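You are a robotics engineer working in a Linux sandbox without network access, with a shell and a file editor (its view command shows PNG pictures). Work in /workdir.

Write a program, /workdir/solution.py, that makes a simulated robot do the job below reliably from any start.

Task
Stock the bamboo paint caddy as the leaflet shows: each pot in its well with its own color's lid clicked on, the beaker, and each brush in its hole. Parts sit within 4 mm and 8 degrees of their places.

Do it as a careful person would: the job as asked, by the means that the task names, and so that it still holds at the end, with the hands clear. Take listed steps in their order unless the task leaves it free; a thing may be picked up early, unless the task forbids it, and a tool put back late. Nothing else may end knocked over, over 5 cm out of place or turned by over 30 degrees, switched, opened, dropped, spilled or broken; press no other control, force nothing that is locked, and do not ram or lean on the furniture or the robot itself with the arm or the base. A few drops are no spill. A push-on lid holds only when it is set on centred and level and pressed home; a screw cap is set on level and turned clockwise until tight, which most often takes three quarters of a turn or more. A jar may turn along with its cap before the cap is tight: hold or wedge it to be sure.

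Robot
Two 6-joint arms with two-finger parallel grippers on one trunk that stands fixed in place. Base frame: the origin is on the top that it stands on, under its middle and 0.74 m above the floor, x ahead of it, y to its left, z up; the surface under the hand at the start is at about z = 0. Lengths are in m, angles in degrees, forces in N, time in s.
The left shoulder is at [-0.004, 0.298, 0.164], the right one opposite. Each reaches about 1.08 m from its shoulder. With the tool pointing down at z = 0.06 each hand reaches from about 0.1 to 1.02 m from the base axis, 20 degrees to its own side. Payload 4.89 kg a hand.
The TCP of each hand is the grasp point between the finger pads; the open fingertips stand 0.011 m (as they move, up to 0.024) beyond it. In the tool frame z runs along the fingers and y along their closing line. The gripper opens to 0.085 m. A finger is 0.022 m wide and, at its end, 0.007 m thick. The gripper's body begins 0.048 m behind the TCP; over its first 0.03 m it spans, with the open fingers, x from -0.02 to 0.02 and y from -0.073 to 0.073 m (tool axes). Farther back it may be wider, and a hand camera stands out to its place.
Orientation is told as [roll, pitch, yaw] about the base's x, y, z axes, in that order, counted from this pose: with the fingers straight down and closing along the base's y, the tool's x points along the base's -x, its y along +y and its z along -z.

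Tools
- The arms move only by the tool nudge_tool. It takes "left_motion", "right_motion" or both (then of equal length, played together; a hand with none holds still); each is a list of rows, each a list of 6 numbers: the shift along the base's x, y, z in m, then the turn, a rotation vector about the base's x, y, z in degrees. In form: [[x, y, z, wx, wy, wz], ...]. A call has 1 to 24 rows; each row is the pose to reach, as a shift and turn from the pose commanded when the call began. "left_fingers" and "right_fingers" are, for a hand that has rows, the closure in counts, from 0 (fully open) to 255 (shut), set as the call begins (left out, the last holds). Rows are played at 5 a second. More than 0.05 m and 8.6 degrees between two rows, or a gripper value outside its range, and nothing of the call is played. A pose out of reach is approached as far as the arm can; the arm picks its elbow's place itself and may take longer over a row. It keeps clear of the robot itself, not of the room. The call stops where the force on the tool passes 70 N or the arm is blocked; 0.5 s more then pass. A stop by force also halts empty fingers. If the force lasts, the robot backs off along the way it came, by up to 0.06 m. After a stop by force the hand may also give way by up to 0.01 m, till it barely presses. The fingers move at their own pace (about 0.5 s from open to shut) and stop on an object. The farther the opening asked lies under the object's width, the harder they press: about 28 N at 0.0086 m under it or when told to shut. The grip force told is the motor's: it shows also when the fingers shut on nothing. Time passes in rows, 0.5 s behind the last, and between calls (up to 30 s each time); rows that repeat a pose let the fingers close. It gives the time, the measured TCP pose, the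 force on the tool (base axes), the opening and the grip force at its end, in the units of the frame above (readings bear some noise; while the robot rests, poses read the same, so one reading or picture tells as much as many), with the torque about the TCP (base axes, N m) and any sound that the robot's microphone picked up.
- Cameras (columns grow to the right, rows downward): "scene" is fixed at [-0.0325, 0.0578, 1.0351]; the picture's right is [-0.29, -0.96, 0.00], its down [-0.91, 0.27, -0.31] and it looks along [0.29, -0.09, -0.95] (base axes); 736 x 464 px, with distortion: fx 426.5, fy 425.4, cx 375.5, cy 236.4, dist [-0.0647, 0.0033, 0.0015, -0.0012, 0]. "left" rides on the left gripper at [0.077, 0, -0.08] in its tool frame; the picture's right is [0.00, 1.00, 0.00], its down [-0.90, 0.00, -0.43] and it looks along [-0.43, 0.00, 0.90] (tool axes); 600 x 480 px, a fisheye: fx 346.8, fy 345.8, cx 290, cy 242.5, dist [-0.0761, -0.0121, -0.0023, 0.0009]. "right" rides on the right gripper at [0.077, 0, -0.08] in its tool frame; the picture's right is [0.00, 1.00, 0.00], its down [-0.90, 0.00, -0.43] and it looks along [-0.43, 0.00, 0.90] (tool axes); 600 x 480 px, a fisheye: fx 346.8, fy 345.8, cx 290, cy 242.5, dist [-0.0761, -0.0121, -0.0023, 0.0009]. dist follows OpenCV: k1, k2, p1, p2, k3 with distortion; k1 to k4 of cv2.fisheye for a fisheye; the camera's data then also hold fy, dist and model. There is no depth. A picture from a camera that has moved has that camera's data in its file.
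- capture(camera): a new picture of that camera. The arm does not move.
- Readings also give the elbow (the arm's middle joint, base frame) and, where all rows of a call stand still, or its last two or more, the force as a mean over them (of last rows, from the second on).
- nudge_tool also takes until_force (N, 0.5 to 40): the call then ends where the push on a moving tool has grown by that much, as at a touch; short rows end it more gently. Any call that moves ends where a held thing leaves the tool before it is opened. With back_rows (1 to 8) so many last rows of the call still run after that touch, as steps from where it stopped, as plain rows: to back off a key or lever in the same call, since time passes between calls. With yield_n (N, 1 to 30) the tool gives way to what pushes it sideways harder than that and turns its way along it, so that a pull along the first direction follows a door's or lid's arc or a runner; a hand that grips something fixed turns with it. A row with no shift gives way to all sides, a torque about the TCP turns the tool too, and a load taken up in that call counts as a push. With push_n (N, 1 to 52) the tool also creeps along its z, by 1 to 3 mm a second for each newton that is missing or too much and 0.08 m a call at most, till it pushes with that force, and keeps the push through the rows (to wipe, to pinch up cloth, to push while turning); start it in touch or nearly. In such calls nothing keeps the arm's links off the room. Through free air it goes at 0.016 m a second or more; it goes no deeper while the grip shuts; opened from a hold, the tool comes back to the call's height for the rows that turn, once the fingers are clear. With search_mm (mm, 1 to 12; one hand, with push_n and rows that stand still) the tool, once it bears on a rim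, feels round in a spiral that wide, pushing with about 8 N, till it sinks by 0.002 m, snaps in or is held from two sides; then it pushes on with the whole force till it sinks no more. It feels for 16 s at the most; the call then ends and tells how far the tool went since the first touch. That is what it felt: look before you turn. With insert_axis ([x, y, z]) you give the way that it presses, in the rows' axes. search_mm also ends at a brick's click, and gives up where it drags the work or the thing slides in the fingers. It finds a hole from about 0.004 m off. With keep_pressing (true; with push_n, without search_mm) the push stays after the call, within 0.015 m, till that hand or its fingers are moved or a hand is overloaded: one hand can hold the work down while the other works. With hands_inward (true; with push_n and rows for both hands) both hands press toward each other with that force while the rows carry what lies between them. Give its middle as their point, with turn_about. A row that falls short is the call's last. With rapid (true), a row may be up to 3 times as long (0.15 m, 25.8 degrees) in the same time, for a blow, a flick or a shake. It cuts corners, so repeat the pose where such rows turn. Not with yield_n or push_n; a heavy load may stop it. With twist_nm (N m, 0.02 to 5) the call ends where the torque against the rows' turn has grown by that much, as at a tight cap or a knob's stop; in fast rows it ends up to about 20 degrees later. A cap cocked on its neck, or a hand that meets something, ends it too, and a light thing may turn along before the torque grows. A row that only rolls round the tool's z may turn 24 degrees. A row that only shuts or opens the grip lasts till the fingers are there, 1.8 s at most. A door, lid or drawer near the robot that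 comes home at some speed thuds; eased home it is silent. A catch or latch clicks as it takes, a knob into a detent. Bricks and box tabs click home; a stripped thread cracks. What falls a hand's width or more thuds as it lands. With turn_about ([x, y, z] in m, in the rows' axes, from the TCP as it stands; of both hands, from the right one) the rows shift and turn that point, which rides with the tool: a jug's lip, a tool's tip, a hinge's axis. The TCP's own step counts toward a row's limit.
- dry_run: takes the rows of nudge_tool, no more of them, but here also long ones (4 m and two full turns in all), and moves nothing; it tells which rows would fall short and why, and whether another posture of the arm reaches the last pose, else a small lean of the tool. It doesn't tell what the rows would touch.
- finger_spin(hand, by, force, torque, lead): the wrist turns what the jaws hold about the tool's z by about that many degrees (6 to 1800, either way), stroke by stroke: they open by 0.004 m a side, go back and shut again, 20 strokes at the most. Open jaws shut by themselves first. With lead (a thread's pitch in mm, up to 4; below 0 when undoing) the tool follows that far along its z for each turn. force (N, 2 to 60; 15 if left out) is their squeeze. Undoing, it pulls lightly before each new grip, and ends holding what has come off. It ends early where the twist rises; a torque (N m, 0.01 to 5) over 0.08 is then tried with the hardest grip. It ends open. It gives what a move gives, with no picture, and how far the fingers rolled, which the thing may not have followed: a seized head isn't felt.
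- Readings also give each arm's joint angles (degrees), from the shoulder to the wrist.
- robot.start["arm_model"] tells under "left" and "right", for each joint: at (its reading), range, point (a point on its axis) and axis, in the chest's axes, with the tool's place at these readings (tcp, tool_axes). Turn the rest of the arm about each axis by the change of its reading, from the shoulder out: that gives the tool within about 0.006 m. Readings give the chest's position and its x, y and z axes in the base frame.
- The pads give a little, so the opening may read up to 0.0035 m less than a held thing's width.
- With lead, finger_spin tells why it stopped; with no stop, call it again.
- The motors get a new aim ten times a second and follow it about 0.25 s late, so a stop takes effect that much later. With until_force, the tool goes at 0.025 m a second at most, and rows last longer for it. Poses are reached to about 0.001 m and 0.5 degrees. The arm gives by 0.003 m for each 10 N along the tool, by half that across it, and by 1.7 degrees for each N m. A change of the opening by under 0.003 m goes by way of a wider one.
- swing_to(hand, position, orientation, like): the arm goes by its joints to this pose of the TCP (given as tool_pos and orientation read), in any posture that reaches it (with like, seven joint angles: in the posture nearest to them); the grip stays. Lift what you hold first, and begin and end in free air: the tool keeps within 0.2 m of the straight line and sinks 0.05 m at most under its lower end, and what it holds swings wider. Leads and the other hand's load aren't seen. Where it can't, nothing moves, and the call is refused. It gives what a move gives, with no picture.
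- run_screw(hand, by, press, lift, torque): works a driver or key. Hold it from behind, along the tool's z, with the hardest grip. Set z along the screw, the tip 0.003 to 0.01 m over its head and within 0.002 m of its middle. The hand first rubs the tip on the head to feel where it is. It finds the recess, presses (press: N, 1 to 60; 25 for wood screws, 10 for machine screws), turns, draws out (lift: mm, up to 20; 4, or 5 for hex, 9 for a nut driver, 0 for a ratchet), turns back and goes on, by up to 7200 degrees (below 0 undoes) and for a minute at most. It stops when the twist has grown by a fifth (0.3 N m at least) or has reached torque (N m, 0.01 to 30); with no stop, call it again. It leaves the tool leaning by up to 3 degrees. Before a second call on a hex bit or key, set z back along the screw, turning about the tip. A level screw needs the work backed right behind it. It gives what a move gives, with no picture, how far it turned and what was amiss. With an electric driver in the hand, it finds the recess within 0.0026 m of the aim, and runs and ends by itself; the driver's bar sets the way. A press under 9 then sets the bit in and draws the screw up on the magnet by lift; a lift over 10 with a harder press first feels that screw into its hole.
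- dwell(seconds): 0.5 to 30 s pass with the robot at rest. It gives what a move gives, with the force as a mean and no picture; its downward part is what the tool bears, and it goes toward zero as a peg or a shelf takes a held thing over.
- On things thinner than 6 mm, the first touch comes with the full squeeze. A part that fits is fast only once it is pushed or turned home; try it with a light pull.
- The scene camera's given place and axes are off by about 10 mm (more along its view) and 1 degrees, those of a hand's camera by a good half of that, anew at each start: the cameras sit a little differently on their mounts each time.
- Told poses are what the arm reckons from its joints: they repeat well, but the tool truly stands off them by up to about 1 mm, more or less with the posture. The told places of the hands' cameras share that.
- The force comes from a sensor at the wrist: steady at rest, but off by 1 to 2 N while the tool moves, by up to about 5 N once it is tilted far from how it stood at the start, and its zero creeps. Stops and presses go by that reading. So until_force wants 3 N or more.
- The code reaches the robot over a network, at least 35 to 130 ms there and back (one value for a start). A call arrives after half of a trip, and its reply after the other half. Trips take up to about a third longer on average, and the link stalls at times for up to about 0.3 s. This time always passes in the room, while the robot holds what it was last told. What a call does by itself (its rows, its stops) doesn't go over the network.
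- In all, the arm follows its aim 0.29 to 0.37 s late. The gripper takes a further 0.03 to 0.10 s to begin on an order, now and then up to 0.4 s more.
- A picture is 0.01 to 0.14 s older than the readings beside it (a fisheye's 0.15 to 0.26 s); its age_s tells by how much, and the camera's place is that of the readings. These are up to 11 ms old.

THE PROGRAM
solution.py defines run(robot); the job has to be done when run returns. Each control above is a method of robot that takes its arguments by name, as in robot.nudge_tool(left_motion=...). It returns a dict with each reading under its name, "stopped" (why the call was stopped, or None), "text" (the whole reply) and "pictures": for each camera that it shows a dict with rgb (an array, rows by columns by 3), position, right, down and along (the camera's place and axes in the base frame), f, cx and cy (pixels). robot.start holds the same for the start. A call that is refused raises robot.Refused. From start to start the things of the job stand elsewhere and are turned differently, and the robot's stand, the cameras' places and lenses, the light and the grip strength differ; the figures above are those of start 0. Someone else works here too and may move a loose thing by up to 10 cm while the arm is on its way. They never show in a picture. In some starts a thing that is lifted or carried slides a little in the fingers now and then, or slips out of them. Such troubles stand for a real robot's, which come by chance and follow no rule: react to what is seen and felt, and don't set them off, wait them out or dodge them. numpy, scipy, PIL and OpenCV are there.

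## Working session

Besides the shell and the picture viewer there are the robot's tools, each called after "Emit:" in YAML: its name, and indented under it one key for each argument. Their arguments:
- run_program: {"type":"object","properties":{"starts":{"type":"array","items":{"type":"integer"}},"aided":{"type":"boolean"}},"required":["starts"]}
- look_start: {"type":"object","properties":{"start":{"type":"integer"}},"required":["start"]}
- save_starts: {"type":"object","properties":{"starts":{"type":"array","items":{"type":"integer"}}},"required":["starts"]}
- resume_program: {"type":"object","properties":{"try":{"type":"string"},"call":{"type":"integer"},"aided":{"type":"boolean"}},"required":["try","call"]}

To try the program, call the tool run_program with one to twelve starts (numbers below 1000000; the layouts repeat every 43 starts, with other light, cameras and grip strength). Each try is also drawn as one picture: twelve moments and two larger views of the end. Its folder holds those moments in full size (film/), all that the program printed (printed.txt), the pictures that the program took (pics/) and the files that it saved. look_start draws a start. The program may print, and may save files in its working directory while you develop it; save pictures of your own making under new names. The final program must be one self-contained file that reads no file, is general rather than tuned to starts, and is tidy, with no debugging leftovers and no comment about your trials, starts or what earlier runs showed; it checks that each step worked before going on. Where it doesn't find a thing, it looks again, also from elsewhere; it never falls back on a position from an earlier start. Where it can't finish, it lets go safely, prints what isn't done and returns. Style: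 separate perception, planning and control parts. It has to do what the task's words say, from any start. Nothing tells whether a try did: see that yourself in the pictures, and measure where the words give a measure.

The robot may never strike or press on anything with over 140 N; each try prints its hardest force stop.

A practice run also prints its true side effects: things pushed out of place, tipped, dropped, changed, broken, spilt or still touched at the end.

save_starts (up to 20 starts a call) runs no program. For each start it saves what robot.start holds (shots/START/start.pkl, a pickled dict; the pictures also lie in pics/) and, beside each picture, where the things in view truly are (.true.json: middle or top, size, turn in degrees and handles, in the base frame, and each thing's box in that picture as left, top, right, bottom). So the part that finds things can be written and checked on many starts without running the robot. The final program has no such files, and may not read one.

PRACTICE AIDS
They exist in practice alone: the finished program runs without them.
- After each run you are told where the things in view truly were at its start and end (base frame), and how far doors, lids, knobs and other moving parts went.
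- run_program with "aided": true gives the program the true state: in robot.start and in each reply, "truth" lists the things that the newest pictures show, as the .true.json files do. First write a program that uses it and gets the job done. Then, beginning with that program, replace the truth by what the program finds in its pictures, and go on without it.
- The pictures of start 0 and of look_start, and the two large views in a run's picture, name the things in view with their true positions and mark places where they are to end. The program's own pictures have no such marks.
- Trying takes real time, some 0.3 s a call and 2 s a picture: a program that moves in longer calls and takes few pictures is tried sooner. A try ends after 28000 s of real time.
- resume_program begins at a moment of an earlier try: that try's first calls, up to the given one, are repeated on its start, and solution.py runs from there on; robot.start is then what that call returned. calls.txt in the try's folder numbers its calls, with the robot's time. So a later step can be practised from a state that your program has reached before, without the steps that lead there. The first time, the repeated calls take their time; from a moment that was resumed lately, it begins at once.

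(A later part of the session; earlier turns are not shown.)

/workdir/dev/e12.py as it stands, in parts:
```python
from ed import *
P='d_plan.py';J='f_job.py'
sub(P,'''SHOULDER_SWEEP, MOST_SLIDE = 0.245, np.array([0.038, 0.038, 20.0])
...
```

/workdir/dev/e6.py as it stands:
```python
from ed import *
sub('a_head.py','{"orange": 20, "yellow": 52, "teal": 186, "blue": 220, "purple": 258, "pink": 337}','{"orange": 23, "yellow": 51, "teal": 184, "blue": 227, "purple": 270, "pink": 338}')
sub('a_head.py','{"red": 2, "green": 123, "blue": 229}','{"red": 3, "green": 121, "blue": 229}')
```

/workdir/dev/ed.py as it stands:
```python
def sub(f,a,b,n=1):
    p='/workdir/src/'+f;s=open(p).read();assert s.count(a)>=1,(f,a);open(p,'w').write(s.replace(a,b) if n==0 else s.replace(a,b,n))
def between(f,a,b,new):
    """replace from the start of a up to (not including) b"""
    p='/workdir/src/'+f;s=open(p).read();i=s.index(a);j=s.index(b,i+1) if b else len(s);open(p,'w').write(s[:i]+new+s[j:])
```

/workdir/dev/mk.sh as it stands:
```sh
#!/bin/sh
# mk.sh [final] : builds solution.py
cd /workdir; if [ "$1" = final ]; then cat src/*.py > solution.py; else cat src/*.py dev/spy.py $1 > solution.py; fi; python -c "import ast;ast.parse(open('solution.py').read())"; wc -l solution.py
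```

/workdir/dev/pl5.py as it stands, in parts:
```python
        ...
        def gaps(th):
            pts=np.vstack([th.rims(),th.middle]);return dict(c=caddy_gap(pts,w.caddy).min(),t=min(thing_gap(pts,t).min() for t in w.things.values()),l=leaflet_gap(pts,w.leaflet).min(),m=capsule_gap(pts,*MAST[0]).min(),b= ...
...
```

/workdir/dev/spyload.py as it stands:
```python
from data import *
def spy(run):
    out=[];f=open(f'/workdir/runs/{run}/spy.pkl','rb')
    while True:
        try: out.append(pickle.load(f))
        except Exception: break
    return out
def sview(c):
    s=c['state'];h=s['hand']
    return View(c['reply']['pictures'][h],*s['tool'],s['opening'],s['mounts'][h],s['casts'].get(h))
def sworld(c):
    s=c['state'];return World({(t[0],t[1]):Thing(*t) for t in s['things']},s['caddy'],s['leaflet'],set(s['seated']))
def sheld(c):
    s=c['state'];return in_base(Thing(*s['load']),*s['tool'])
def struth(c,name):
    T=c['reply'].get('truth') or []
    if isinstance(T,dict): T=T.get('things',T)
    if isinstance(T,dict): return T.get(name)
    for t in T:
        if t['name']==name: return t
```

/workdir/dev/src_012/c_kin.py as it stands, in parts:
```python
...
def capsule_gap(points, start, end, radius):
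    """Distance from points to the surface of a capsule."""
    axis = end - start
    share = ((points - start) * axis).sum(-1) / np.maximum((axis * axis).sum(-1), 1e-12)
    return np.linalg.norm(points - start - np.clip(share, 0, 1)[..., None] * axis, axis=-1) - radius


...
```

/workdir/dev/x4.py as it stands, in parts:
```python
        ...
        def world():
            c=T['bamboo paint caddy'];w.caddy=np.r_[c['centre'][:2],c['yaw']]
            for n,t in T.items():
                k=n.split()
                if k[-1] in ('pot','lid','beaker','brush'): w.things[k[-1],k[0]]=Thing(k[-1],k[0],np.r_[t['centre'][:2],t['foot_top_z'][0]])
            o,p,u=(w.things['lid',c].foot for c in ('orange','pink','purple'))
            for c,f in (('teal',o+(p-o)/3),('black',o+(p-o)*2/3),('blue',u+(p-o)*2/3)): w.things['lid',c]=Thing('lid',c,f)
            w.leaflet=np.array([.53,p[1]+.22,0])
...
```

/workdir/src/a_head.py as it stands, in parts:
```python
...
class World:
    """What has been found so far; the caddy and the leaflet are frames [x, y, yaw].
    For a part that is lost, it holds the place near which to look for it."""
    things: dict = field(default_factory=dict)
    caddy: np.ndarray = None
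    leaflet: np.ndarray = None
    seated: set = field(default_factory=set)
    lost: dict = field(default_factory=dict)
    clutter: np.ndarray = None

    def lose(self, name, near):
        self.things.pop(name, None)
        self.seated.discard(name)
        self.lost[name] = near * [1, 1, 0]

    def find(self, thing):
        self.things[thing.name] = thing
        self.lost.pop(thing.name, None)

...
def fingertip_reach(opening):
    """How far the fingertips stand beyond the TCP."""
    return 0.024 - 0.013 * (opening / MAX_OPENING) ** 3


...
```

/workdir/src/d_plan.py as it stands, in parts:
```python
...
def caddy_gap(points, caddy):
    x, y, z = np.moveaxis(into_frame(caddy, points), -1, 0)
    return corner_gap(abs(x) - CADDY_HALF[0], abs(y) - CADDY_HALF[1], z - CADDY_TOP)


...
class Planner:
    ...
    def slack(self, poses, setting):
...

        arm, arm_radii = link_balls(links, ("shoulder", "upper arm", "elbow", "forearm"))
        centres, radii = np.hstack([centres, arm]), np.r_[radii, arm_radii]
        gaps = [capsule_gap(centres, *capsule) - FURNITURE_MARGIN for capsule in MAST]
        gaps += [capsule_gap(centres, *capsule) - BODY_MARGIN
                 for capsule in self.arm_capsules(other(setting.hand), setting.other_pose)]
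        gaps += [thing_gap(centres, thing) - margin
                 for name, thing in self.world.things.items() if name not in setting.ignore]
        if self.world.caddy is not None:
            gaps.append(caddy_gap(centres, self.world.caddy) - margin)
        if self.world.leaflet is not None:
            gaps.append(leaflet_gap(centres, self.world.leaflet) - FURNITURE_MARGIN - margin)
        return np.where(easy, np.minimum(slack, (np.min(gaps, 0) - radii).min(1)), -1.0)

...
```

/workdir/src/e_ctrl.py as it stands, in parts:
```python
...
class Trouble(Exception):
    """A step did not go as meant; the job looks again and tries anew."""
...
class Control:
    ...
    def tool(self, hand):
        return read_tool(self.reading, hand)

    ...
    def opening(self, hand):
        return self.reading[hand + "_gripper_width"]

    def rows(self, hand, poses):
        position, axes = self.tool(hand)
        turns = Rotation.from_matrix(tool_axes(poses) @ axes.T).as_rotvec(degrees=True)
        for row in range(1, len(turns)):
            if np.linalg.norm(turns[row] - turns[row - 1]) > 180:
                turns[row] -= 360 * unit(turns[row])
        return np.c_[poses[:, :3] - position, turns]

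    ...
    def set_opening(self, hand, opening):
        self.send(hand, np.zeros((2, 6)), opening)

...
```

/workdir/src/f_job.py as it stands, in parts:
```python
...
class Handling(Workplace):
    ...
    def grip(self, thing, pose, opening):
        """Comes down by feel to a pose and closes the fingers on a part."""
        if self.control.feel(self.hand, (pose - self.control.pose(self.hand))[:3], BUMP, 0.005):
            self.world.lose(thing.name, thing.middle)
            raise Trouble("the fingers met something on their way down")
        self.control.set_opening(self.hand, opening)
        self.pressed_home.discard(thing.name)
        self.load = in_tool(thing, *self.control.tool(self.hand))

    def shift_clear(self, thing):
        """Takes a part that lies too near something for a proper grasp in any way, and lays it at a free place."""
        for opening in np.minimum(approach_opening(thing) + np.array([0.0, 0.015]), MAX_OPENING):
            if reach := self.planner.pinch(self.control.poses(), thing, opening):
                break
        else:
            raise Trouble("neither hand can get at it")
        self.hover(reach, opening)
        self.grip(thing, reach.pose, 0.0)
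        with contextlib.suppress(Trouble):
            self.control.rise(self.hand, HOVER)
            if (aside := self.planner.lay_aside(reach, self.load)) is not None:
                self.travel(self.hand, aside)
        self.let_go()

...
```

```bash
cd /workdir; grep -B4 -A42 "PRINT orange pot: stopped" runs/029_start251/spy.txt | grep -v dry_run | cut -c1-170; cat src/b1_view.py src/c_kin.py
```

```text
182 318.7 l 2 [0.5913, 0.191, 0.0438] [-0.3, -0.1, -9.9] F [-0.5, 0.6, 0.7] w 0.0435 41.9
183 320.7 l 6 [0.5906, 0.1911, 0.1186] [0.2, -0.2, -9.8] F [-0.2, 0.2, -0.6] w 0.0435 41.9
185 323.5 l 21 [0.4294, -0.0271, 0.1382] [0.4, -0.4, -16.1] F [-0.7, 0.4, -0.1] w 0.0339 0.1 stopped in row 11 (left hand): the held thing left the tool; the commanded po
   # PRINT orange pot: stopped in row 11 (left hand): the held thing left the tool; the commanded pose is now the measured one
186 325.0 l 4 [0.4304, -0.0262, 0.1381] [-0.1, -0.3, -16.0] F [0.1, 0.2, 0.0] w 0.0339 0.0
188 327.6 l 9 [0.412, -0.0055, 0.2639] [0.0, -0.2, -50.6] F [0.4, 0.6, -0.5] w 0.0848 0.0
189 capture relocate sweep look_at
   # fit confirm ('pot', 'orange') [ 224.9 -217.1    8. ] [ 2.9  7.6 -0. ] [0. 0.] sup 0.23 view 1.00
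191 332.4 l 11 [0.5244, 0.1177, 0.1485] [-0.2, 0.0, -101.8] F [-0.5, 0.1, 0.3] w 0.0848 0.2
192 capture relocate look_round look_at
194 336.1 l 14 [0.5382, 0.1239, 0.1492] [0.1, -0.1, -32.0] F [-0.4, 0.3, -0.1] w 0.0848 0.0
195 capture relocate look_round look_at
197 339.8 l 14 [0.5366, 0.1378, 0.1479] [0.1, 0.2, 38.3] F [-0.3, 0.0, -0.1] w 0.0848 0.1
198 capture relocate look_round look_at
   # RELOCATE ('pot', 'orange') (array([526.9, 130.2,  18. ]), 0, False) None
200 344.3 l 12 [0.5274, 0.1304, 0.1179] [0.0, -0.1, -19.8] F [0.2, 0.9, 0.0] w 0.056 0.1
201 capture advance fetch close_in
   # fit confirm ('pot', 'orange') [527.4 130.2   0.1] [ 0.5 -0.   0.1] [-0.1  0. ] sup 0.89 view 1.00
202 346.3 l 6 [0.5275, 0.1301, 0.0711] [0.0, 0.0, -20.2] F [-0.3, 1.0, 0.3] w 0.056 0.0
203 capture advance fetch close_in
   # fit close_in ('pot', 'orange') [527.3 129.7   0.2] [-0.  -0.5  0.1] [-0.1 -0. ] sup 0.95 view 1.00
204 348.3 l 6 [0.5269, 0.1295, 0.0437] [0.0, 0.0, -20.2] F [0.4, 0.5, 0.2] w 0.056 0.1
205 350.2 l 2 [0.527, 0.1294, 0.044] [0.0, 0.0, -20.2] F [-0.4, 0.8, 3.2] w 0.0432 42.0
206 352.1 l 6 [0.5263, 0.1293, 0.1186] [0.0, 0.0, -20.2] F [-0.2, 1.4, -0.7] w 0.0432 41.5
208 356.4 l 17 [0.2223, -0.224, 0.1468] [-0.2, 0.0, -59.9] F [-0.2, 0.7, -0.2] w 0.0422 39.8
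209 capture stock advance seat
   # load ('pot', 'orange') moved [-0.1 -0.2  0.1] [ 0.2 -0.1] tilt 0.3 sup 0.94
   # caddy [ 174.8 -173.    99.5]
210 358.4 l 6 [0.2227, -0.2251, 0.0906] [0.3, 0.3, -59.9] F [-0.4, 0.9, 0.0] w 0.0422 40.0
211 359.3 l 1 [0.2227, -0.2249, 0.0868] [0.3, 0.3, -59.9] F [-0.2, 0.3, -0.1] w 0.0422 39.7
212 360.2 l 1 [0.2216, -0.2246, 0.0834] [0.3, 0.3, -59.9] F [-0.8, 0.5, 0.4] w 0.0422 39.8
213 361.1 l 1 [0.2216, -0.2247, 0.0784] [0.3, 0.3, -59.9] F [-0.4, 0.6, -0.3] w 0.0422 39.6
214 362.0 l 1 [0.2223, -0.2249, 0.0751] [0.2, 0.3, -59.9] F [-0.2, 0.4, 0.2] w 0.0422 39.8
215 365.4 l 16 [0.2223, -0.2251, 0.0523] [0.2, 0.3, -59.9] F [-0.2, 0.2, 0.8] w 0.0422 39.7 stopped in row 14 (left hand): the force on the tool changed by as much as was
   # touch ('pot', 'orange') short 0.4 off [ 0.2 -0.3]
216 366.7 l 2 [0.2223, -0.225, 0.0523] [0.2, 0.3, -59.9] F [-0.6, 0.4, 0.5] w 0.0499 0.0
217 368.6 l 6 [0.2221, -0.2246, 0.1271] [0.0, 0.7, -59.9] F [0.2, 0.6, 0.2] w 0.0499 0.0
218 capture g stock advance
   # fit confirm ('pot', 'orange') [ 222.2 -224.9    8. ] [ 0.1 -0.   0. ] [-0. -0.] sup 0.93 view 1.00
   # STOCKED (('pot', 'orange'),) True 69
# ======================================================================================
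# Perception
# ======================================================================================

class View:
    """One picture of a hand camera, with the pose of the tool that carried it."""

    def __init__(self, picture, position, axes, opening, mount, cast=None):
        self.rgb = cv2.GaussianBlur(np.asarray(picture["rgb"], np.float32), (0, 0), 0.7)
        self.focal = np.array([picture["f"], picture["fy"]])
        self.middle = np.array([picture["cx"], picture["cy"]])
        self.distortion = np.r_[np.asarray(picture["dist"], float)[::-1], 1.0]
        self.position, self.axes, self.opening = position, axes, opening
        self.eye, self.eye_axes = self.camera(mount)
        self.free = self.unhidden()
        self.cast = colour_cast(self.rgb[self.free > 0][::7]) if cast is None else cast
        self.rgb /= self.cast

    def camera(self, mount):
        """The mount is the camera's shift and turn away from its nominal place, in its own axes."""
        return (self.position + self.axes @ (CAMERA_PLACE + CAMERA_AXES @ mount[:3]),
                self.axes @ CAMERA_AXES @ turn(mount[3:]))

    def mounted(self, mount):
        view = copy.copy(self)
        view.eye, view.eye_axes = self.camera(mount)
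        return view

    def project(self, points):
        local = (points - self.eye) @ self.eye_axes
        across = np.maximum(np.hypot(local[..., 0], local[..., 1]), 1e-9)
        angle = np.minimum(np.arctan2(across, local[..., 2]), 1.35)
        scale = angle * np.polyval(self.distortion, angle ** 2) / across
        return self.middle + self.focal * local[..., :2] * scale[..., None]

    def unhidden(self):
        """Mask of the pixels that lie inside the lens's circle and are not covered by the gripper or the mast."""
        mask = np.zeros(self.rgb.shape[:2], np.uint8)
        cv2.circle(mask, self.middle.astype(int).tolist(), int(0.93 * self.focal[0]), 1, -1)
        if (MAST_PLATE.mean(0) - self.eye) @ self.eye_axes[:, 2] > 0.02:
            self.fill(mask, MAST_PLATE, 0)
        half, tip = self.opening / 2, fingertip_reach(self.opening)
        sections = [(0.012, half - 0.001, half + 0.009, tip + 0.001), (0.012, half - 0.001, half + 0.016, tip - 0.036),
                    (0.019, half - 0.001, half + 0.033, tip - 0.040), (0.020, 0.003, 0.072, -0.075),
                    (0.020, -0.04, 0.04, -0.070)]
        for side in (-1, 1):
            for pair in itertools.pairwise(sections):
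                corners = [(x, side * y, z) for width, inner, outer, z in pair for x in (-width, width) for y in (inner, outer)]
                self.fill(mask, self.position + np.array(corners) @ self.axes.T, 0)
        return mask

    def fill(self, mask, corners, value):
        cv2.fillConvexPoly(mask, cv2.convexHull(self.project(corners).round().astype(np.int32)), value)

    def covered_by(self, things):
        """Mask of the pixels that these things cover."""
        mask = np.zeros_like(self.free)
        for thing in things:
            self.fill(mask, thing.rims(16, 0.003), 1)
        return mask

    def colours(self, points):
        return lookup(self.rgb, self.project(points))

    def sees(self, points, mask=None):
        return lookup(self.free if mask is None else mask, self.project(points), cv2.INTER_NEAREST) > 0


def lookup(image, pixels, interpolation=cv2.INTER_LINEAR):
    """Values of an image at an array of pixel positions; zero outside it."""
    grid = pixels.astype(np.float32).reshape(pixels.shape[0] if pixels.ndim > 1 else 1, -1, 2)
    return cv2.remap(image, grid, None, interpolation).reshape(pixels.shape[:-1] + image.shape[2:])


def tint(rgb):
    """The colour without its brightness: zero for grey."""
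    shade = np.log(rgb + 12)
    return shade - shade.mean(-1, keepdims=True)


def colour_cast(pixels):
    """The colour of what is grey in truth, which the table, the wall and the paper are."""
    grey = np.zeros(3)
    for spread in (0.25, 0.12, 0.08):
        alike = np.linalg.norm(tint(pixels) - grey, axis=-1) < spread
        if alike.mean() > 0.05:
            grey = np.median(tint(pixels[alike]), axis=0)
    return np.exp(grey)


# ======================================================================================
# Planning
# ======================================================================================

UPPER_ARM, FOREARM, WRIST_LINK, TOOL_LENGTH = 0.425, 0.392, 0.100, 0.242
SHOULDER_OFFSET, FOREARM_OFFSET, WRIST_OFFSET = 0.138, 0.007, 0.134


class Arm:
    """Closed-form kinematics of one arm, elbow up, in the posture that it starts in."""

    def __init__(self, start, hand):
        model = start["arm_model"][hand]
        points = np.array(model["point"]) + start["chest position"]
        self.shoulder = points[0]
        self.side = np.sign((points[5] - points[0]) @ model["axis"][1])

    def to_polar(self, poses):
        """Poses as [heading, wrist reach, TCP height, yaw from the heading, tilt]."""
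        poses = np.asarray(poses, float)
        wrist = poses[..., :3] - TOOL_LENGTH * tool_axes(poses)[..., 2] - self.shoulder
        reach = np.sqrt(np.maximum(wrist[..., 0] ** 2 + wrist[..., 1] ** 2 - WRIST_OFFSET ** 2, 0))
        heading = wrap(bearing(wrist) - self.side * np.degrees(np.arctan2(WRIST_OFFSET, reach)))
        return np.stack([heading, reach, poses[..., 2], wrap(poses[..., 3] - heading), poses[..., 4]], -1)

    def from_polar(self, polar):
        heading, reach, height, yaw, tilt = np.moveaxis(np.asarray(polar, float), -1, 0)
        poses = np.stack([0 * height, 0 * height, height, yaw + heading, tilt], -1)
        wrist = reach[..., None] * level(heading) + self.side * WRIST_OFFSET * level(heading + 90)
        poses[..., :2] = (self.shoulder + wrist + TOOL_LENGTH * tool_axes(poses)[..., 2])[..., :2]
        return poses

    def posture(self, poses):
        """For each pose: whether the arm takes it with ease, and its links as capsules."""
        heading, reach, _, yaw, _ = self.to_polar(poses).T
        along = tool_axes(poses)[..., 2]
        ahead, aside = level(heading), self.side * level(heading + 90)
        wrist = poses[:, :3] - TOOL_LENGTH * along
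        link = unit(np.cross(along, level(heading + 90)))
        knuckle = wrist - WRIST_LINK * link
        forearm_end = knuckle - (WRIST_OFFSET - FOREARM_OFFSET) * aside
        out = ((knuckle - self.shoulder) * ahead).sum(1)
        rise = knuckle[:, 2] - self.shoulder[2]
        span = np.hypot(out, rise)
        cosine = (UPPER_ARM ** 2 + span ** 2 - FOREARM ** 2) / (2 * UPPER_ARM * np.maximum(span, 1e-6))
        pitch = (np.arctan2(rise, out) + np.arccos(np.clip(cosine, -1, 1)))[:, None]
        shoulder = np.broadcast_to(self.shoulder, wrist.shape)
        elbow = shoulder + UPPER_ARM * (np.cos(pitch) * ahead + np.sin(pitch) * UP)
        easy = (reach > 0.09) & (span > 0.16) & (span < 0.805) & (abs(yaw) < 160) & (abs(heading) < 165)
        links = {
            "base": (shoulder * [1, 1, 0], shoulder + 0.02 * UP, 0.072),
            "shoulder": (shoulder, shoulder + (SHOULDER_OFFSET + 0.01) * aside, 0.070),
            "upper arm": (shoulder + SHOULDER_OFFSET * aside, elbow + SHOULDER_OFFSET * aside, 0.055),
            "elbow": (elbow + FOREARM_OFFSET * aside, elbow + (SHOULDER_OFFSET + 0.01) * aside, 0.068),
            "forearm": (elbow + FOREARM_OFFSET * aside, forearm_end, 0.045),
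            "wrist 1": (forearm_end - 0.025 * aside, knuckle, 0.045),
            "wrist 2": (knuckle - 0.025 * link, wrist, 0.045),
            "wrist 3": (wrist - 0.025 * along, wrist + 0.07 * along, 0.045),
        }
        return easy, links


def hand_balls(opening):
    """The gripper with its camera as balls [x, y, z, radius] in the tool frame."""
    half = opening / 2
    tip = fingertip_reach(opening)
    balls = [(0, 0, z, 0.040) for z in (-0.09, -0.12, -0.15)]
    balls += [(0.080, 0, -0.101, 0.028), (0.05, 0, -0.12, 0.02), (-0.045, 0, -0.094, 0.026), (-0.045, 0, -0.116, 0.026)]
    for side in (-1, 1):
        balls += [(x, side * (half + 0.004), tip - 0.004, 0.005) for x in (-0.007, 0.0, 0.007)]
        balls += [(x, side * (half + 0.006), tip - back, 0.007) for x in (-0.006, 0.006) for back in (0.016, 0.028)]
        balls += [(x, side * (half + 0.019), tip - 0.048, 0.015) for x in (-0.006, 0.006)]
        balls += [(0, side * (0.6 * half + 0.028), -0.052, 0.022), (0, side * (0.3 * half + 0.040), -0.076, 0.024)]
    return np.array(balls)


def capsule_gap(points, start, end, radius):
    """Distance from points to the surface of a capsule."""
    axis = end - start
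    share = ((points - start) * axis).sum(-1) / np.maximum((axis * axis).sum(-1), 1e-12)
    return np.linalg.norm(points - start - np.clip(share, 0, 1)[..., None] * axis, axis=-1) - radius


def link_balls(links, names):
    """Balls strung along these links: centres (pose, ball, 3) and radii."""
    centres, radii = [], []
    for name in names:
        start, end, radius = links[name]
        count = 9 if name in ("upper arm", "forearm") else 4
        centres += [start + share * (end - start) for share in np.linspace(0, 1, count)]
        radii += [radius] * count
    return np.stack(centres, 1), np.array(radii)
```

```bash
cd /workdir/dev; python - <<'E'
from ed import *
sub('a_head.py','''    For a part that is lost, it holds the place near which to look for it."""''','''    For a part that is lost, it holds the place near which to look for it.
    Snags are places where the fingertips met something that was not seen."""''')
sub('a_head.py','''    clutter: np.ndarray = None
''','''    clutter: np.ndarray = None
    snags: list = field(default_factory=list)
''')
sub('d_plan.py','''        if self.world.caddy is not None:
            gaps.append(caddy_gap(centres''','''        gaps += [capsule_gap(centres, snag, snag, 0.004) for snag in self.world.snags]
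        if self.world.caddy is not None:
            gaps.append(caddy_gap(centres''')
sub('f_job.py','''            self.world.lose(thing.name, thing.middle)
            raise Trouble("the fingers met something on their way down")
        self.control.set_opening(self.hand, opening)
''','''            self.world.lose(thing.name, thing.middle)
            self.world.snags += self.control.finger_ends(self.hand) if thing.fallen else []
            raise Trouble("the fingers met something on their way down")
        self.world.snags.clear()
        self.control.set_opening(self.hand, opening)
''')
sub('e_ctrl.py','''    def rows(self, hand, poses):''','''    def finger_ends(self, hand):
        (position, axes), opening = self.tool(hand), self.opening(hand)
        return [position + axes @ [0.0, side * (opening / 2 + 0.004), fingertip_reach(opening)] for side in (-1, 1)]

    def rows(self, hand, poses):''')
E
cat drop4.py; cd ..; sh dev/mk.sh dev/drop4.py
```

```text
_seat=Job.seat; _dropped=set()
def _dseat(self):
    name=self.load.name; k=int(abs(self.world.leaflet[0])*1e5); i=PARTS.index(name); rng=np.random.default_rng(k+i)
    if name in _dropped or rng.uniform()>{'pot':.5,'lid':.35,'beaker':.8,'brush':.4}[name[0]]: _dropped.add(name); return _seat(self)
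    _dropped.add(name)
    a=self.control.pose(self.hand); self.carry(self.world.seat(name)); b=self.control.pose(self.hand)
    p=b.copy(); p[:2]+=rng.uniform(0.1,.8)*(a-b)[:2]; p[2]=max(a[2],b[2])
    with contextlib.suppress(Trouble): self.travel(self.hand,p)
    log('DROP',name,self.held().foot*1e3)
    self.control.send(self.hand,np.outer([1,2],np.r_[.012*unit((b-a)[:2]),0,0,0,0]),self.load.shape.grip_width+.012)
    raise Trouble('DROPPED')
Job.seat=_dseat
_wrap(Job,'shift_clear',lambda j,a,r:log('SHIFTED',a[0].name))
_wrap(Job,'set_down',lambda j,a,r:log('SETDOWN',a[0].name,a[0].middle*1e3,round(a[0].lean)))
_print=print
def print(*a):
    if 'DROPPED' in a[0]: return
    _print(*a)
2229 solution.py
```

```bash
cd /workdir/dev; python - <<'E'
from ed import *
sub('f_job.py','''        else:
            raise Trouble("neither hand can get at it")''','''        else:
            self.world.snags.clear()
            raise Trouble("neither hand can get at it")''')
E
sed -e "s/{'pot':.5,'lid':.35,'beaker':.8,'brush':.4}/{'pot':.9,'lid':0,'beaker':.5,'brush':.7}/" -e "s/rng.uniform(0.1,.8)/rng.uniform(0.0,.9)/" -e "s/np.r_\[.012\*unit/np.r_[rng.uniform(.005,.04)*unit/" drop4.py > drop5.py; cd ..; sh dev/mk.sh dev/drop5.py
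```

```text
2230 solution.py
```

Emit:
run_program:
  starts: [34,2,7,10,20,36]
  aided: true

```text
start 34: the program ran to its end; ended at 1099 s after 680 calls; force stops 0; side effects: none; picture: runs/030_start34/film.png
truly, at the start (base frame, m): bamboo paint caddy middle [0.33, -0.126, 0.012], turned -7.0 degrees; yellow paint pot middle [0.433, 0.035, 0.018], turned 37.0 degrees; orange paint pot middle [0.486, 0.168, 0.018], turned 69.0 degrees; pink paint pot middle [0.168, 0.03, 0.018], turned -48.0 degrees; purple paint pot middle [0.467, 0.266, 0.018], turned -90.0 degrees; blue paint pot middle [0.204, 0.32, 0.018], turned 55.0 degrees; teal paint pot middle [0.34, 0.055, 0.018], turned 126.0 degrees; black paint pot middle [0.364, 0.143, 0.018], turned 33.0 degrees; white beaker middle [0.279, 0.156, 0.031], turned 110.0 degrees; red mop brush middle [0.325, -0.442, 0.081], turned -92.0 degrees; green filbert brush middle [0.265, -0.439, 0.076], turned -92.0 degrees; blue detail brush middle [0.385, -0.444, 0.071], turned -92.0 degrees; yellow pot lid middle [0.299, -0.363, 0.024], turned -93.0 degrees; orange pot lid middle [0.225, -0.281, 0.024], turned -93.0 degrees; pink pot lid middle [0.459, -0.293, 0.024], turned -93.0 degrees; purple pot lid middle [0.221, -0.359, 0.024], turned -93.0 degrees
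truly, at the end (base frame, m): bamboo paint caddy middle [0.33, -0.127, 0.012], turned -7.0 degrees; yellow paint pot middle [0.203, -0.149, 0.026], turned 101.0 degrees; orange paint pot middle [0.265, -0.157, 0.026], turned -56.0 degrees; pink paint pot middle [0.331, -0.166, 0.026], turned -87.0 degrees; purple paint pot middle [0.396, -0.174, 0.026], turned -42.0 degrees; blue paint pot middle [0.212, -0.078, 0.026], turned -55.0 degrees; teal paint pot middle [0.276, -0.085, 0.026], turned 95.0 degrees; black paint pot middle [0.34, -0.095, 0.026], turned -21.0 degrees; white beaker middle [0.407, -0.102, 0.039], turned 90.0 degrees; red mop brush middle [0.469, -0.097, 0.083], turned 28.0 degrees; green filbert brush middle [0.463, -0.143, 0.078], turned 90.0 degrees; blue detail brush middle [0.457, -0.189, 0.073], turned 92.0 degrees; yellow pot lid middle [0.203, -0.149, 0.043], turned -42.0 degrees; orange pot lid middle [0.265, -0.157, 0.043], turned -73.0 degrees; pink pot lid middle [0.331, -0.166, 0.043], turned -93.0 degrees; purple pot lid middle [0.396, -0.174, 0.043], turned -104.0 degrees
orange pot: it moved while the hand came down
orange pot: it needs another approach
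yellow pot: the caddy was not where it had been
The caddy is stocked.

start 2: the program ran to its end; ended at 1386 s after 879 calls; force stops 0; side effects: none; picture: runs/030_start2/film.png
truly, at the start (base frame, m): bamboo paint caddy middle [0.264, -0.067, 0.012], turned 70.0 degrees; yellow paint pot middle [0.126, 0.275, 0.018], turned 135.0 degrees; orange paint pot middle [0.458, 0.141, 0.018], turned -94.0 degrees; pink paint pot middle [0.25, 0.205, 0.018], turned -173.0 degrees; purple paint pot middle [0.372, 0.184, 0.018], turned 74.0 degrees; blue paint pot middle [0.127, 0.157, 0.018], turned 33.0 degrees; teal paint pot middle [0.396, 0.266, 0.018], turned -74.0 degrees; black paint pot middle [0.479, 0.077, 0.018], turned 7.0 degrees; white beaker middle [0.645, 0.216, 0.031], turned -168.0 degrees; red mop brush middle [0.378, -0.453, 0.081], turned -89.0 degrees; green filbert brush middle [0.318, -0.454, 0.076], turned -89.0 degrees; blue detail brush middle [0.438, -0.452, 0.071], turned -89.0 degrees; yellow pot lid middle [0.338, -0.367, 0.024], turned -88.0 degrees; orange pot lid middle [0.258, -0.291, 0.024], turned -88.0 degrees; pink pot lid middle [0.492, -0.285, 0.024], turned -88.0 degrees; purple pot lid middle [0.26, -0.369, 0.024], turned -88.0 degrees
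truly, at the end (base frame, m): bamboo paint caddy middle [0.264, -0.067, 0.012], turned 70.0 degrees; yellow paint pot middle [0.257, -0.197, 0.026], turned -25.0 degrees; orange paint pot middle [0.279, -0.136, 0.026], turned 85.0 degrees; pink paint pot middle [0.302, -0.074, 0.026], turned 157.0 degrees; purple paint pot middle [0.324, -0.014, 0.026], turned 94.0 degrees; blue paint pot middle [0.189, -0.172, 0.026], turned 12.0 degrees; teal paint pot middle [0.213, -0.112, 0.026], turned -98.0 degrees; black paint pot middle [0.234, -0.051, 0.026], turned -5.0 degrees; white beaker middle [0.257, 0.013, 0.039], turned 160.0 degrees; red mop brush middle [0.268, 0.075, 0.083], turned 149.0 degrees; green filbert brush middle [0.31, 0.059, 0.078], turned 130.0 degrees; blue detail brush middle [0.362, -0.326, 0.016], turned 5.0 degrees; yellow pot lid middle [0.257, -0.197, 0.043], turned -79.0 degrees; orange pot lid middle [0.279, -0.136, 0.043], turned -100.0 degrees; pink pot lid middle [0.302, -0.074, 0.043], turned -119.0 degrees; purple pot lid middle [0.324, -0.014, 0.043], turned -98.0 degrees
blue brush: the fingers met something on their way down
blue brush: neither hand can get at it
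blue brush: the fingers met something on their way down
red brush: it does not show in its place
Not done: blue brush

start 7: the program ran to its end; ended at 1407 s after 845 calls; force stops 0; side effects: none; picture: runs/030_start7/film.png
truly, at the start (base frame, m): bamboo paint caddy middle [0.359, -0.137, 0.012], turned -90.0 degrees; yellow paint pot middle [0.229, 0.028, 0.018], turned -32.0 degrees; orange paint pot middle [0.525, 0.207, 0.018], turned -94.0 degrees; pink paint pot middle [0.133, -0.128, 0.018], turned 180.0 degrees; purple paint pot middle [0.218, -0.096, 0.018], turned 176.0 degrees; blue paint pot middle [0.136, -0.003, 0.018], turned -82.0 degrees; teal paint pot middle [0.323, 0.113, 0.018], turned 106.0 degrees; black paint pot middle [0.096, 0.2, 0.018], turned -92.0 degrees; white beaker middle [0.413, 0.093, 0.031], turned 61.0 degrees; red mop brush middle [0.324, -0.546, 0.081], turned -92.0 degrees; green filbert brush middle [0.264, -0.544, 0.076], turned -92.0 degrees; blue detail brush middle [0.384, -0.548, 0.071], turned -92.0 degrees; yellow pot lid middle [0.281, -0.469, 0.024], turned -88.0 degrees; orange pot lid middle [0.201, -0.394, 0.024], turned -88.0 degrees; pink pot lid middle [0.435, -0.386, 0.024], turned -88.0 degrees; purple pot lid middle [0.203, -0.472, 0.024], turned -88.0 degrees
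truly, at the end (base frame, m): bamboo paint caddy middle [0.359, -0.138, 0.012], turned -90.0 degrees; yellow paint pot middle [0.321, -0.014, 0.026], turned -139.0 degrees; orange paint pot middle [0.32, -0.079, 0.026], turned -104.0 degrees; pink paint pot middle [0.321, -0.144, 0.026], turned 31.0 degrees; purple paint pot middle [0.321, -0.209, 0.026], turned 153.0 degrees; blue paint pot middle [0.392, -0.013, 0.026], turned -100.0 degrees; teal paint pot middle [0.392, -0.077, 0.026], turned 94.0 degrees; black paint pot middle [0.392, -0.144, 0.026], turned -155.0 degrees; white beaker middle [0.394, -0.211, 0.039], turned 160.0 degrees; red mop brush middle [0.405, -0.271, 0.083], turned -7.0 degrees; green filbert brush middle [0.36, -0.272, 0.078], turned -51.0 degrees; blue detail brush middle [0.314, -0.272, 0.073], turned -44.0 degrees; yellow pot lid middle [0.321, -0.014, 0.043], turned -68.0 degrees; orange pot lid middle [0.32, -0.079, 0.043], turned 12.0 degrees; pink pot lid middle [0.321, -0.144, 0.043], turned -87.0 degrees; purple pot lid middle [0.321, -0.209, 0.043], turned 1.0 degrees
red brush: the fingers met something on their way down
red brush: it does not show in its place
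The caddy is stocked.

start 10: the program ran to its end; ended at 1397 s after 838 calls; force stops 0; side effects: none; picture: runs/030_start10/film.png
truly, at the start (base frame, m): bamboo paint caddy middle [0.38, -0.065, 0.012], turned -90.0 degrees; yellow paint pot middle [0.498, -0.036, 0.018], turned 168.0 degrees; orange paint pot middle [0.191, 0.09, 0.018], turned 74.0 degrees; pink paint pot middle [0.266, 0.238, 0.018], turned -160.0 degrees; purple paint pot middle [0.494, 0.042, 0.018], turned -163.0 degrees; blue paint pot middle [0.242, 0.023, 0.018], turned 90.0 degrees; teal paint pot middle [0.393, 0.217, 0.018], turned -75.0 degrees; black paint pot middle [0.147, -0.01, 0.018], turned -133.0 degrees; white beaker middle [0.539, 0.223, 0.031], turned 60.0 degrees; red mop brush middle [0.368, -0.435, 0.081], turned -94.0 degrees; green filbert brush middle [0.308, -0.431, 0.076], turned -94.0 degrees; blue detail brush middle [0.428, -0.44, 0.071], turned -94.0 degrees; yellow pot lid middle [0.332, -0.357, 0.024], turned -90.0 degrees; orange pot lid middle [0.254, -0.279, 0.024], turned -90.0 degrees; pink pot lid middle [0.488, -0.281, 0.024], turned -90.0 degrees; purple pot lid middle [0.254, -0.357, 0.024], turned -90.0 degrees
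truly, at the end (base frame, m): bamboo paint caddy middle [0.38, -0.065, 0.012], turned -90.0 degrees; yellow paint pot middle [0.342, 0.059, 0.026], turned -142.0 degrees; orange paint pot middle [0.343, -0.007, 0.026], turned 102.0 degrees; pink paint pot middle [0.341, -0.07, 0.026], turned 28.0 degrees; purple paint pot middle [0.341, -0.136, 0.026], turned 6.0 degrees; blue paint pot middle [0.414, 0.058, 0.026], turned 109.0 degrees; teal paint pot middle [0.414, -0.006, 0.026], turned -85.0 degrees; black paint pot middle [0.417, -0.071, 0.034], turned -124.0 degrees; white beaker middle [0.415, -0.138, 0.039], turned -19.0 degrees; red mop brush middle [0.426, -0.199, 0.083], turned 36.0 degrees; green filbert brush middle [0.335, -0.229, 0.007], turned -94.0 degrees; blue detail brush middle [0.334, -0.198, 0.073], turned -44.0 degrees; yellow pot lid middle [0.342, 0.059, 0.043], turned -61.0 degrees; orange pot lid middle [0.343, -0.007, 0.043], turned -81.0 degrees; pink pot lid middle [0.341, -0.07, 0.043], turned -100.0 degrees; purple pot lid middle [0.341, -0.136, 0.043], turned -90.0 degrees
black pot: neither hand can get at it
green brush: it was not found
Not done: black pot, black lid, green brush

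start 20: the program ran to its end; ended at 1953 s after 1126 calls; force stops 0; side effects: none; picture: runs/030_start20/film.png
truly, at the start (base frame, m): bamboo paint caddy middle [0.404, -0.371, 0.012], turned -86.0 degrees; yellow paint pot middle [0.248, -0.366, 0.018], turned 172.0 degrees; orange paint pot middle [0.229, -0.282, 0.018], turned 93.0 degrees; pink paint pot middle [0.315, -0.069, 0.018], turned -134.0 degrees; purple paint pot middle [0.201, -0.065, 0.018], turned 56.0 degrees; blue paint pot middle [0.367, -0.142, 0.018], turned -82.0 degrees; teal paint pot middle [0.137, -0.254, 0.018], turned 123.0 degrees; black paint pot middle [0.132, -0.165, 0.018], turned -164.0 degrees; white beaker middle [0.461, -0.122, 0.031], turned 100.0 degrees; red mop brush middle [0.531, -0.7, 0.081], turned -76.0 degrees; green filbert brush middle [0.473, -0.714, 0.076], turned -76.0 degrees; blue detail brush middle [0.589, -0.686, 0.071], turned -76.0 degrees; yellow pot lid middle [0.242, -0.665, 0.024], turned -92.0 degrees; orange pot lid middle [0.166, -0.585, 0.024], turned -92.0 degrees; pink pot lid middle [0.4, -0.593, 0.024], turned -92.0 degrees; purple pot lid middle [0.164, -0.663, 0.024], turned -92.0 degrees
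truly, at the end (base frame, m): bamboo paint caddy middle [0.404, -0.371, 0.012], turned -86.0 degrees; yellow paint pot middle [0.357, -0.252, 0.026], turned -177.0 degrees; orange paint pot middle [0.361, -0.316, 0.026], turned -38.0 degrees; pink paint pot middle [0.366, -0.38, 0.026], turned 138.0 degrees; purple paint pot middle [0.371, -0.445, 0.026], turned -90.0 degrees; blue paint pot middle [0.428, -0.245, 0.026], turned -99.0 degrees; teal paint pot middle [0.435, -0.31, 0.026], turned 29.0 degrees; black paint pot middle [0.438, -0.375, 0.026], turned -150.0 degrees; white beaker middle [0.443, -0.442, 0.039], turned -89.0 degrees; red mop brush middle [0.461, -0.502, 0.083], turned -56.0 degrees; green filbert brush middle [0.415, -0.505, 0.078], turned -86.0 degrees; blue detail brush middle [0.369, -0.509, 0.073], turned -116.0 degrees; yellow pot lid middle [0.357, -0.252, 0.043], turned 48.0 degrees; orange pot lid middle [0.361, -0.316, 0.043], turned -83.0 degrees; pink pot lid middle [0.366, -0.38, 0.043], turned -92.0 degrees; purple pot lid middle [0.371, -0.445, 0.043], turned -2.0 degrees
The caddy is stocked.

start 36: the program ran to its end; ended at 1221 s after 754 calls; force stops 0; side effects: none; picture: runs/030_start36/film.png
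truly, at the start (base frame, m): bamboo paint caddy middle [0.175, -0.173, 0.012], turned 100.0 degrees; yellow paint pot middle [0.044, 0.127, 0.018], turned -104.0 degrees; orange paint pot middle [0.591, 0.191, 0.018], turned -74.0 degrees; pink paint pot middle [0.444, 0.112, 0.018], turned 5.0 degrees; purple paint pot middle [0.361, 0.013, 0.018], turned 42.0 degrees; blue paint pot middle [0.395, -0.215, 0.018], turned 143.0 degrees; teal paint pot middle [0.348, 0.115, 0.018], turned -28.0 degrees; black paint pot middle [0.402, -0.067, 0.018], turned -87.0 degrees; white beaker middle [0.317, -0.113, 0.031], turned 174.0 degrees; red mop brush middle [0.44, -0.553, 0.081], turned -85.0 degrees; green filbert brush middle [0.38, -0.559, 0.076], turned -85.0 degrees; blue detail brush middle [0.5, -0.548, 0.071], turned -85.0 degrees; yellow pot lid middle [0.283, -0.471, 0.024], turned -87.0 degrees; orange pot lid middle [0.201, -0.398, 0.024], turned -87.0 degrees; pink pot lid middle [0.434, -0.385, 0.024], turned -87.0 degrees; purple pot lid middle [0.205, -0.476, 0.024], turned -87.0 degrees
truly, at the end (base frame, m): bamboo paint caddy middle [0.175, -0.173, 0.012], turned 100.0 degrees; yellow paint pot middle [0.233, -0.289, 0.026], turned 31.0 degrees; orange paint pot middle [0.224, -0.225, 0.026], turned -123.0 degrees; pink paint pot middle [0.212, -0.161, 0.026], turned 4.0 degrees; purple paint pot middle [0.201, -0.097, 0.026], turned 26.0 degrees; blue paint pot middle [0.162, -0.301, 0.026], turned 70.0 degrees; teal paint pot middle [0.15, -0.237, 0.026], turned -161.0 degrees; black paint pot middle [0.14, -0.171, 0.026], turned -61.0 degrees; white beaker middle [0.129, -0.104, 0.039], turned 35.0 degrees; red mop brush middle [0.108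, -0.049, 0.083], turned 7.0 degrees; green filbert brush middle [0.153, -0.04, 0.078], turned -34.0 degrees; blue detail brush middle [0.198, -0.033, 0.073], turned 16.0 degrees; yellow pot lid middle [0.233, -0.289, 0.043], turned -56.0 degrees; orange pot lid middle [0.224, -0.225, 0.043], turned 3.0 degrees; pink pot lid middle [0.212, -0.161, 0.043], turned -67.0 degrees; purple pot lid middle [0.201, -0.097, 0.043], turned 3.0 degrees
purple pot: it has turned in the fingers
yellow pot: it has turned in the fingers
The caddy is stocked.
```

```bash
cd /workdir; for d in runs/030_*; do echo $d pots $(grep -c "DROP ('pot" $d/spy.txt) brushes $(grep -c "DROP ('brush" $d/spy.txt) shifted $(grep -c SHIFTED $d/spy.txt) setdown $(grep -c SETDOWN $d/spy.txt); done; grep -E "DROP|RELOCATE|PRINT|SHIFTED|SETDOWN" runs/030_start10/spy.txt | grep -E "black|green" | uniq | cut -c1-150;  grep -E "DROP|RELOCATE|PRINT|SHIFTED|SETDOWN" runs/030_start2/spy.txt | grep -E "blue" | uniq | cut -c1-150; grep -A14 "DROP ('brush', 'green" runs/030_start10/spy.txt | grep capture;  grep -A18 "DROP ('pot', 'black" runs/030_start10/spy.txt | grep capture; grep -A30 "DROP ('brush', 'blue" runs/030_start2/spy.txt | grep capture
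```

```text
runs/030_start10 pots 6 brushes 2 shifted 1 setdown 4
runs/030_start2 pots 4 brushes 3 shifted 0 setdown 1
runs/030_start20 pots 6 brushes 0 shifted 1 setdown 0
runs/030_start34 pots 6 brushes 2 shifted 0 setdown 2
runs/030_start36 pots 5 brushes 2 shifted 1 setdown 2
runs/030_start7 pots 6 brushes 2 shifted 2 setdown 3
   # DROP ('pot', 'black') [410.5 -70.9 102.4]
   # RELOCATE ('pot', 'black') (array([413.6, -74. ,  22.9]), 144, True) ([0.416, -0.071, 0.034], 45)
   # PRINT black pot: neither hand can get at it
   # DROP ('brush', 'green') [ 353.  -284.3  101.9]
   # RELOCATE ('brush', 'green') False ([0.335, -0.229, 0.007], 90)
   # PRINT green brush: it was not found
   # PRINT Not done: black pot, black lid, green brush
   # DROP ('brush', 'blue') [ 426.8 -385.6  102.5]
   # RELOCATE ('brush', 'blue') (array([ 362.6, -327. ,   15.3]), 90, True) ([0.362, -0.327, 0.016], 89)
   # PRINT blue brush: the fingers met something on their way down
   # RELOCATE ('brush', 'blue') (array([ 362.4, -326.9,   15.6]), 90, True) ([0.362, -0.326, 0.016], 89)
   # PRINT blue brush: the fingers met something on their way down
   # RELOCATE ('brush', 'blue') (array([ 362.5, -326.9,   15.4]), 90, True) ([0.362, -0.326, 0.016], 89)
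   # PRINT blue brush: the fingers met something on their way down
   # RELOCATE ('brush', 'blue') (array([ 361.7, -326.9,   14.9]), 89, True) ([0.362, -0.326, 0.016], 89)
   # PRINT blue brush: the fingers met something on their way down
   # RELOCATE ('brush', 'blue') (array([ 362.3, -327.1,   15.8]), 90, True) ([0.362, -0.326, 0.016], 89)
   # PRINT blue brush: the fingers met something on their way down
   # RELOCATE ('brush', 'blue') (array([ 362.3, -326.8,   15.5]), 90, True) ([0.362, -0.326, 0.016], 89)
   # PRINT blue brush: the fingers met something on their way down
   # RELOCATE ('brush', 'blue') (array([ 362.4, -326.9,   14.8]), 90, True) ([0.362, -0.326, 0.016], 89)
   # PRINT blue brush: the fingers met something on their way down
   # RELOCATE ('brush', 'blue') (array([ 362.3, -327. ,   15.5]), 92, True) ([0.362, -0.326, 0.016], 89)
   # PRINT blue brush: neither hand can get at it
   # PRINT blue brush: the fingers met something on their way down
   # RELOCATE ('brush', 'blue') (array([ 362.3, -326.8,   15.7]), 89, True) ([0.362, -0.326, 0.016], 89)
   # PRINT blue brush: the fingers met something on their way down
   # RELOCATE ('brush', 'blue') (array([ 362.3, -327.2,   12. ]), 91, True) ([0.362, -0.326, 0.016], 89)
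   # PRINT blue brush: the fingers met something on their way down
   # PRINT Not done: blue brush
592 capture relocate sweep look_at
58 capture relocate sweep look_at
61 capture relocate look_round look_at
64 capture relocate look_round look_at
67 capture relocate look_round look_at
70 capture relocate look_round look_at
453 capture relocate sweep look_at
456 capture relocate look_round look_at
459 capture relocate look_round look_at
462 capture relocate look_round look_at
469 capture relocate sweep look_at
```

```bash
cd /workdir/dev; sed -n '/DROP (.pot., .black/,/RELOCATE/p' ../runs/030_start10/spy.txt | grep capture | cut -d' ' -f1,4 | tr '\n' ' ';echo; sed -n '/DROP (.brush., .green/,/RELOCATE/p' ../runs/030_start10/spy.txt | grep capture | cut -d' ' -f1,4 | tr '\n' ' '; cat > show.py <<'E'
from spyload import *
import sys
ims=[]
for a in sys.argv[1:]:
  if '_' in a: C={c['n']:c for c in spy(a)}
  else: c=C[int(a)]; ims.append(c['reply']['pictures'][c['state']['hand']]['rgb'][20:380,100:500])
while len(ims)%3: ims.append(0*ims[0])
cv2.imwrite('/tmp/a.png',np.vstack([np.hstack(ims[i:i+3]) for i in range(0,len(ims),3)])[...,::-1])
E
```

```text
58 sweep 61 look_round 64 look_round 67 look_round 70 look_round 73 look_round 76 look_round 
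592 sweep 595 look_round 598 look_round 601 look_round 604 sweep 607 look_round 610 look_round 613 look_round 616 sweep 619 sweep 622 sweep 627 look_round 630 look_round 633 look_round 638 sweep 641 sweep 644 sweep 647 sweep 652 look_round 655 look_round 658 look_round 662 sweep 665 sweep 668 sweep 671 sweep 674 sweep 677 sweep 680 sweep 683 sweep 686 look_round 689 look_round 692 look_round 697 sweep 700 sweep 703 sweep 706 sweep 709 sweep 712 sweep 715 sweep 718 sweep 721 sweep 724 sweep 730 sweep 733 sweep 
```

```bash
cd /workdir/dev; sh mk.sh final; python show.py 030_start10 70 73 76 595 598 601 030_start2 456 459 462
```

```text
2150 solution.py
```

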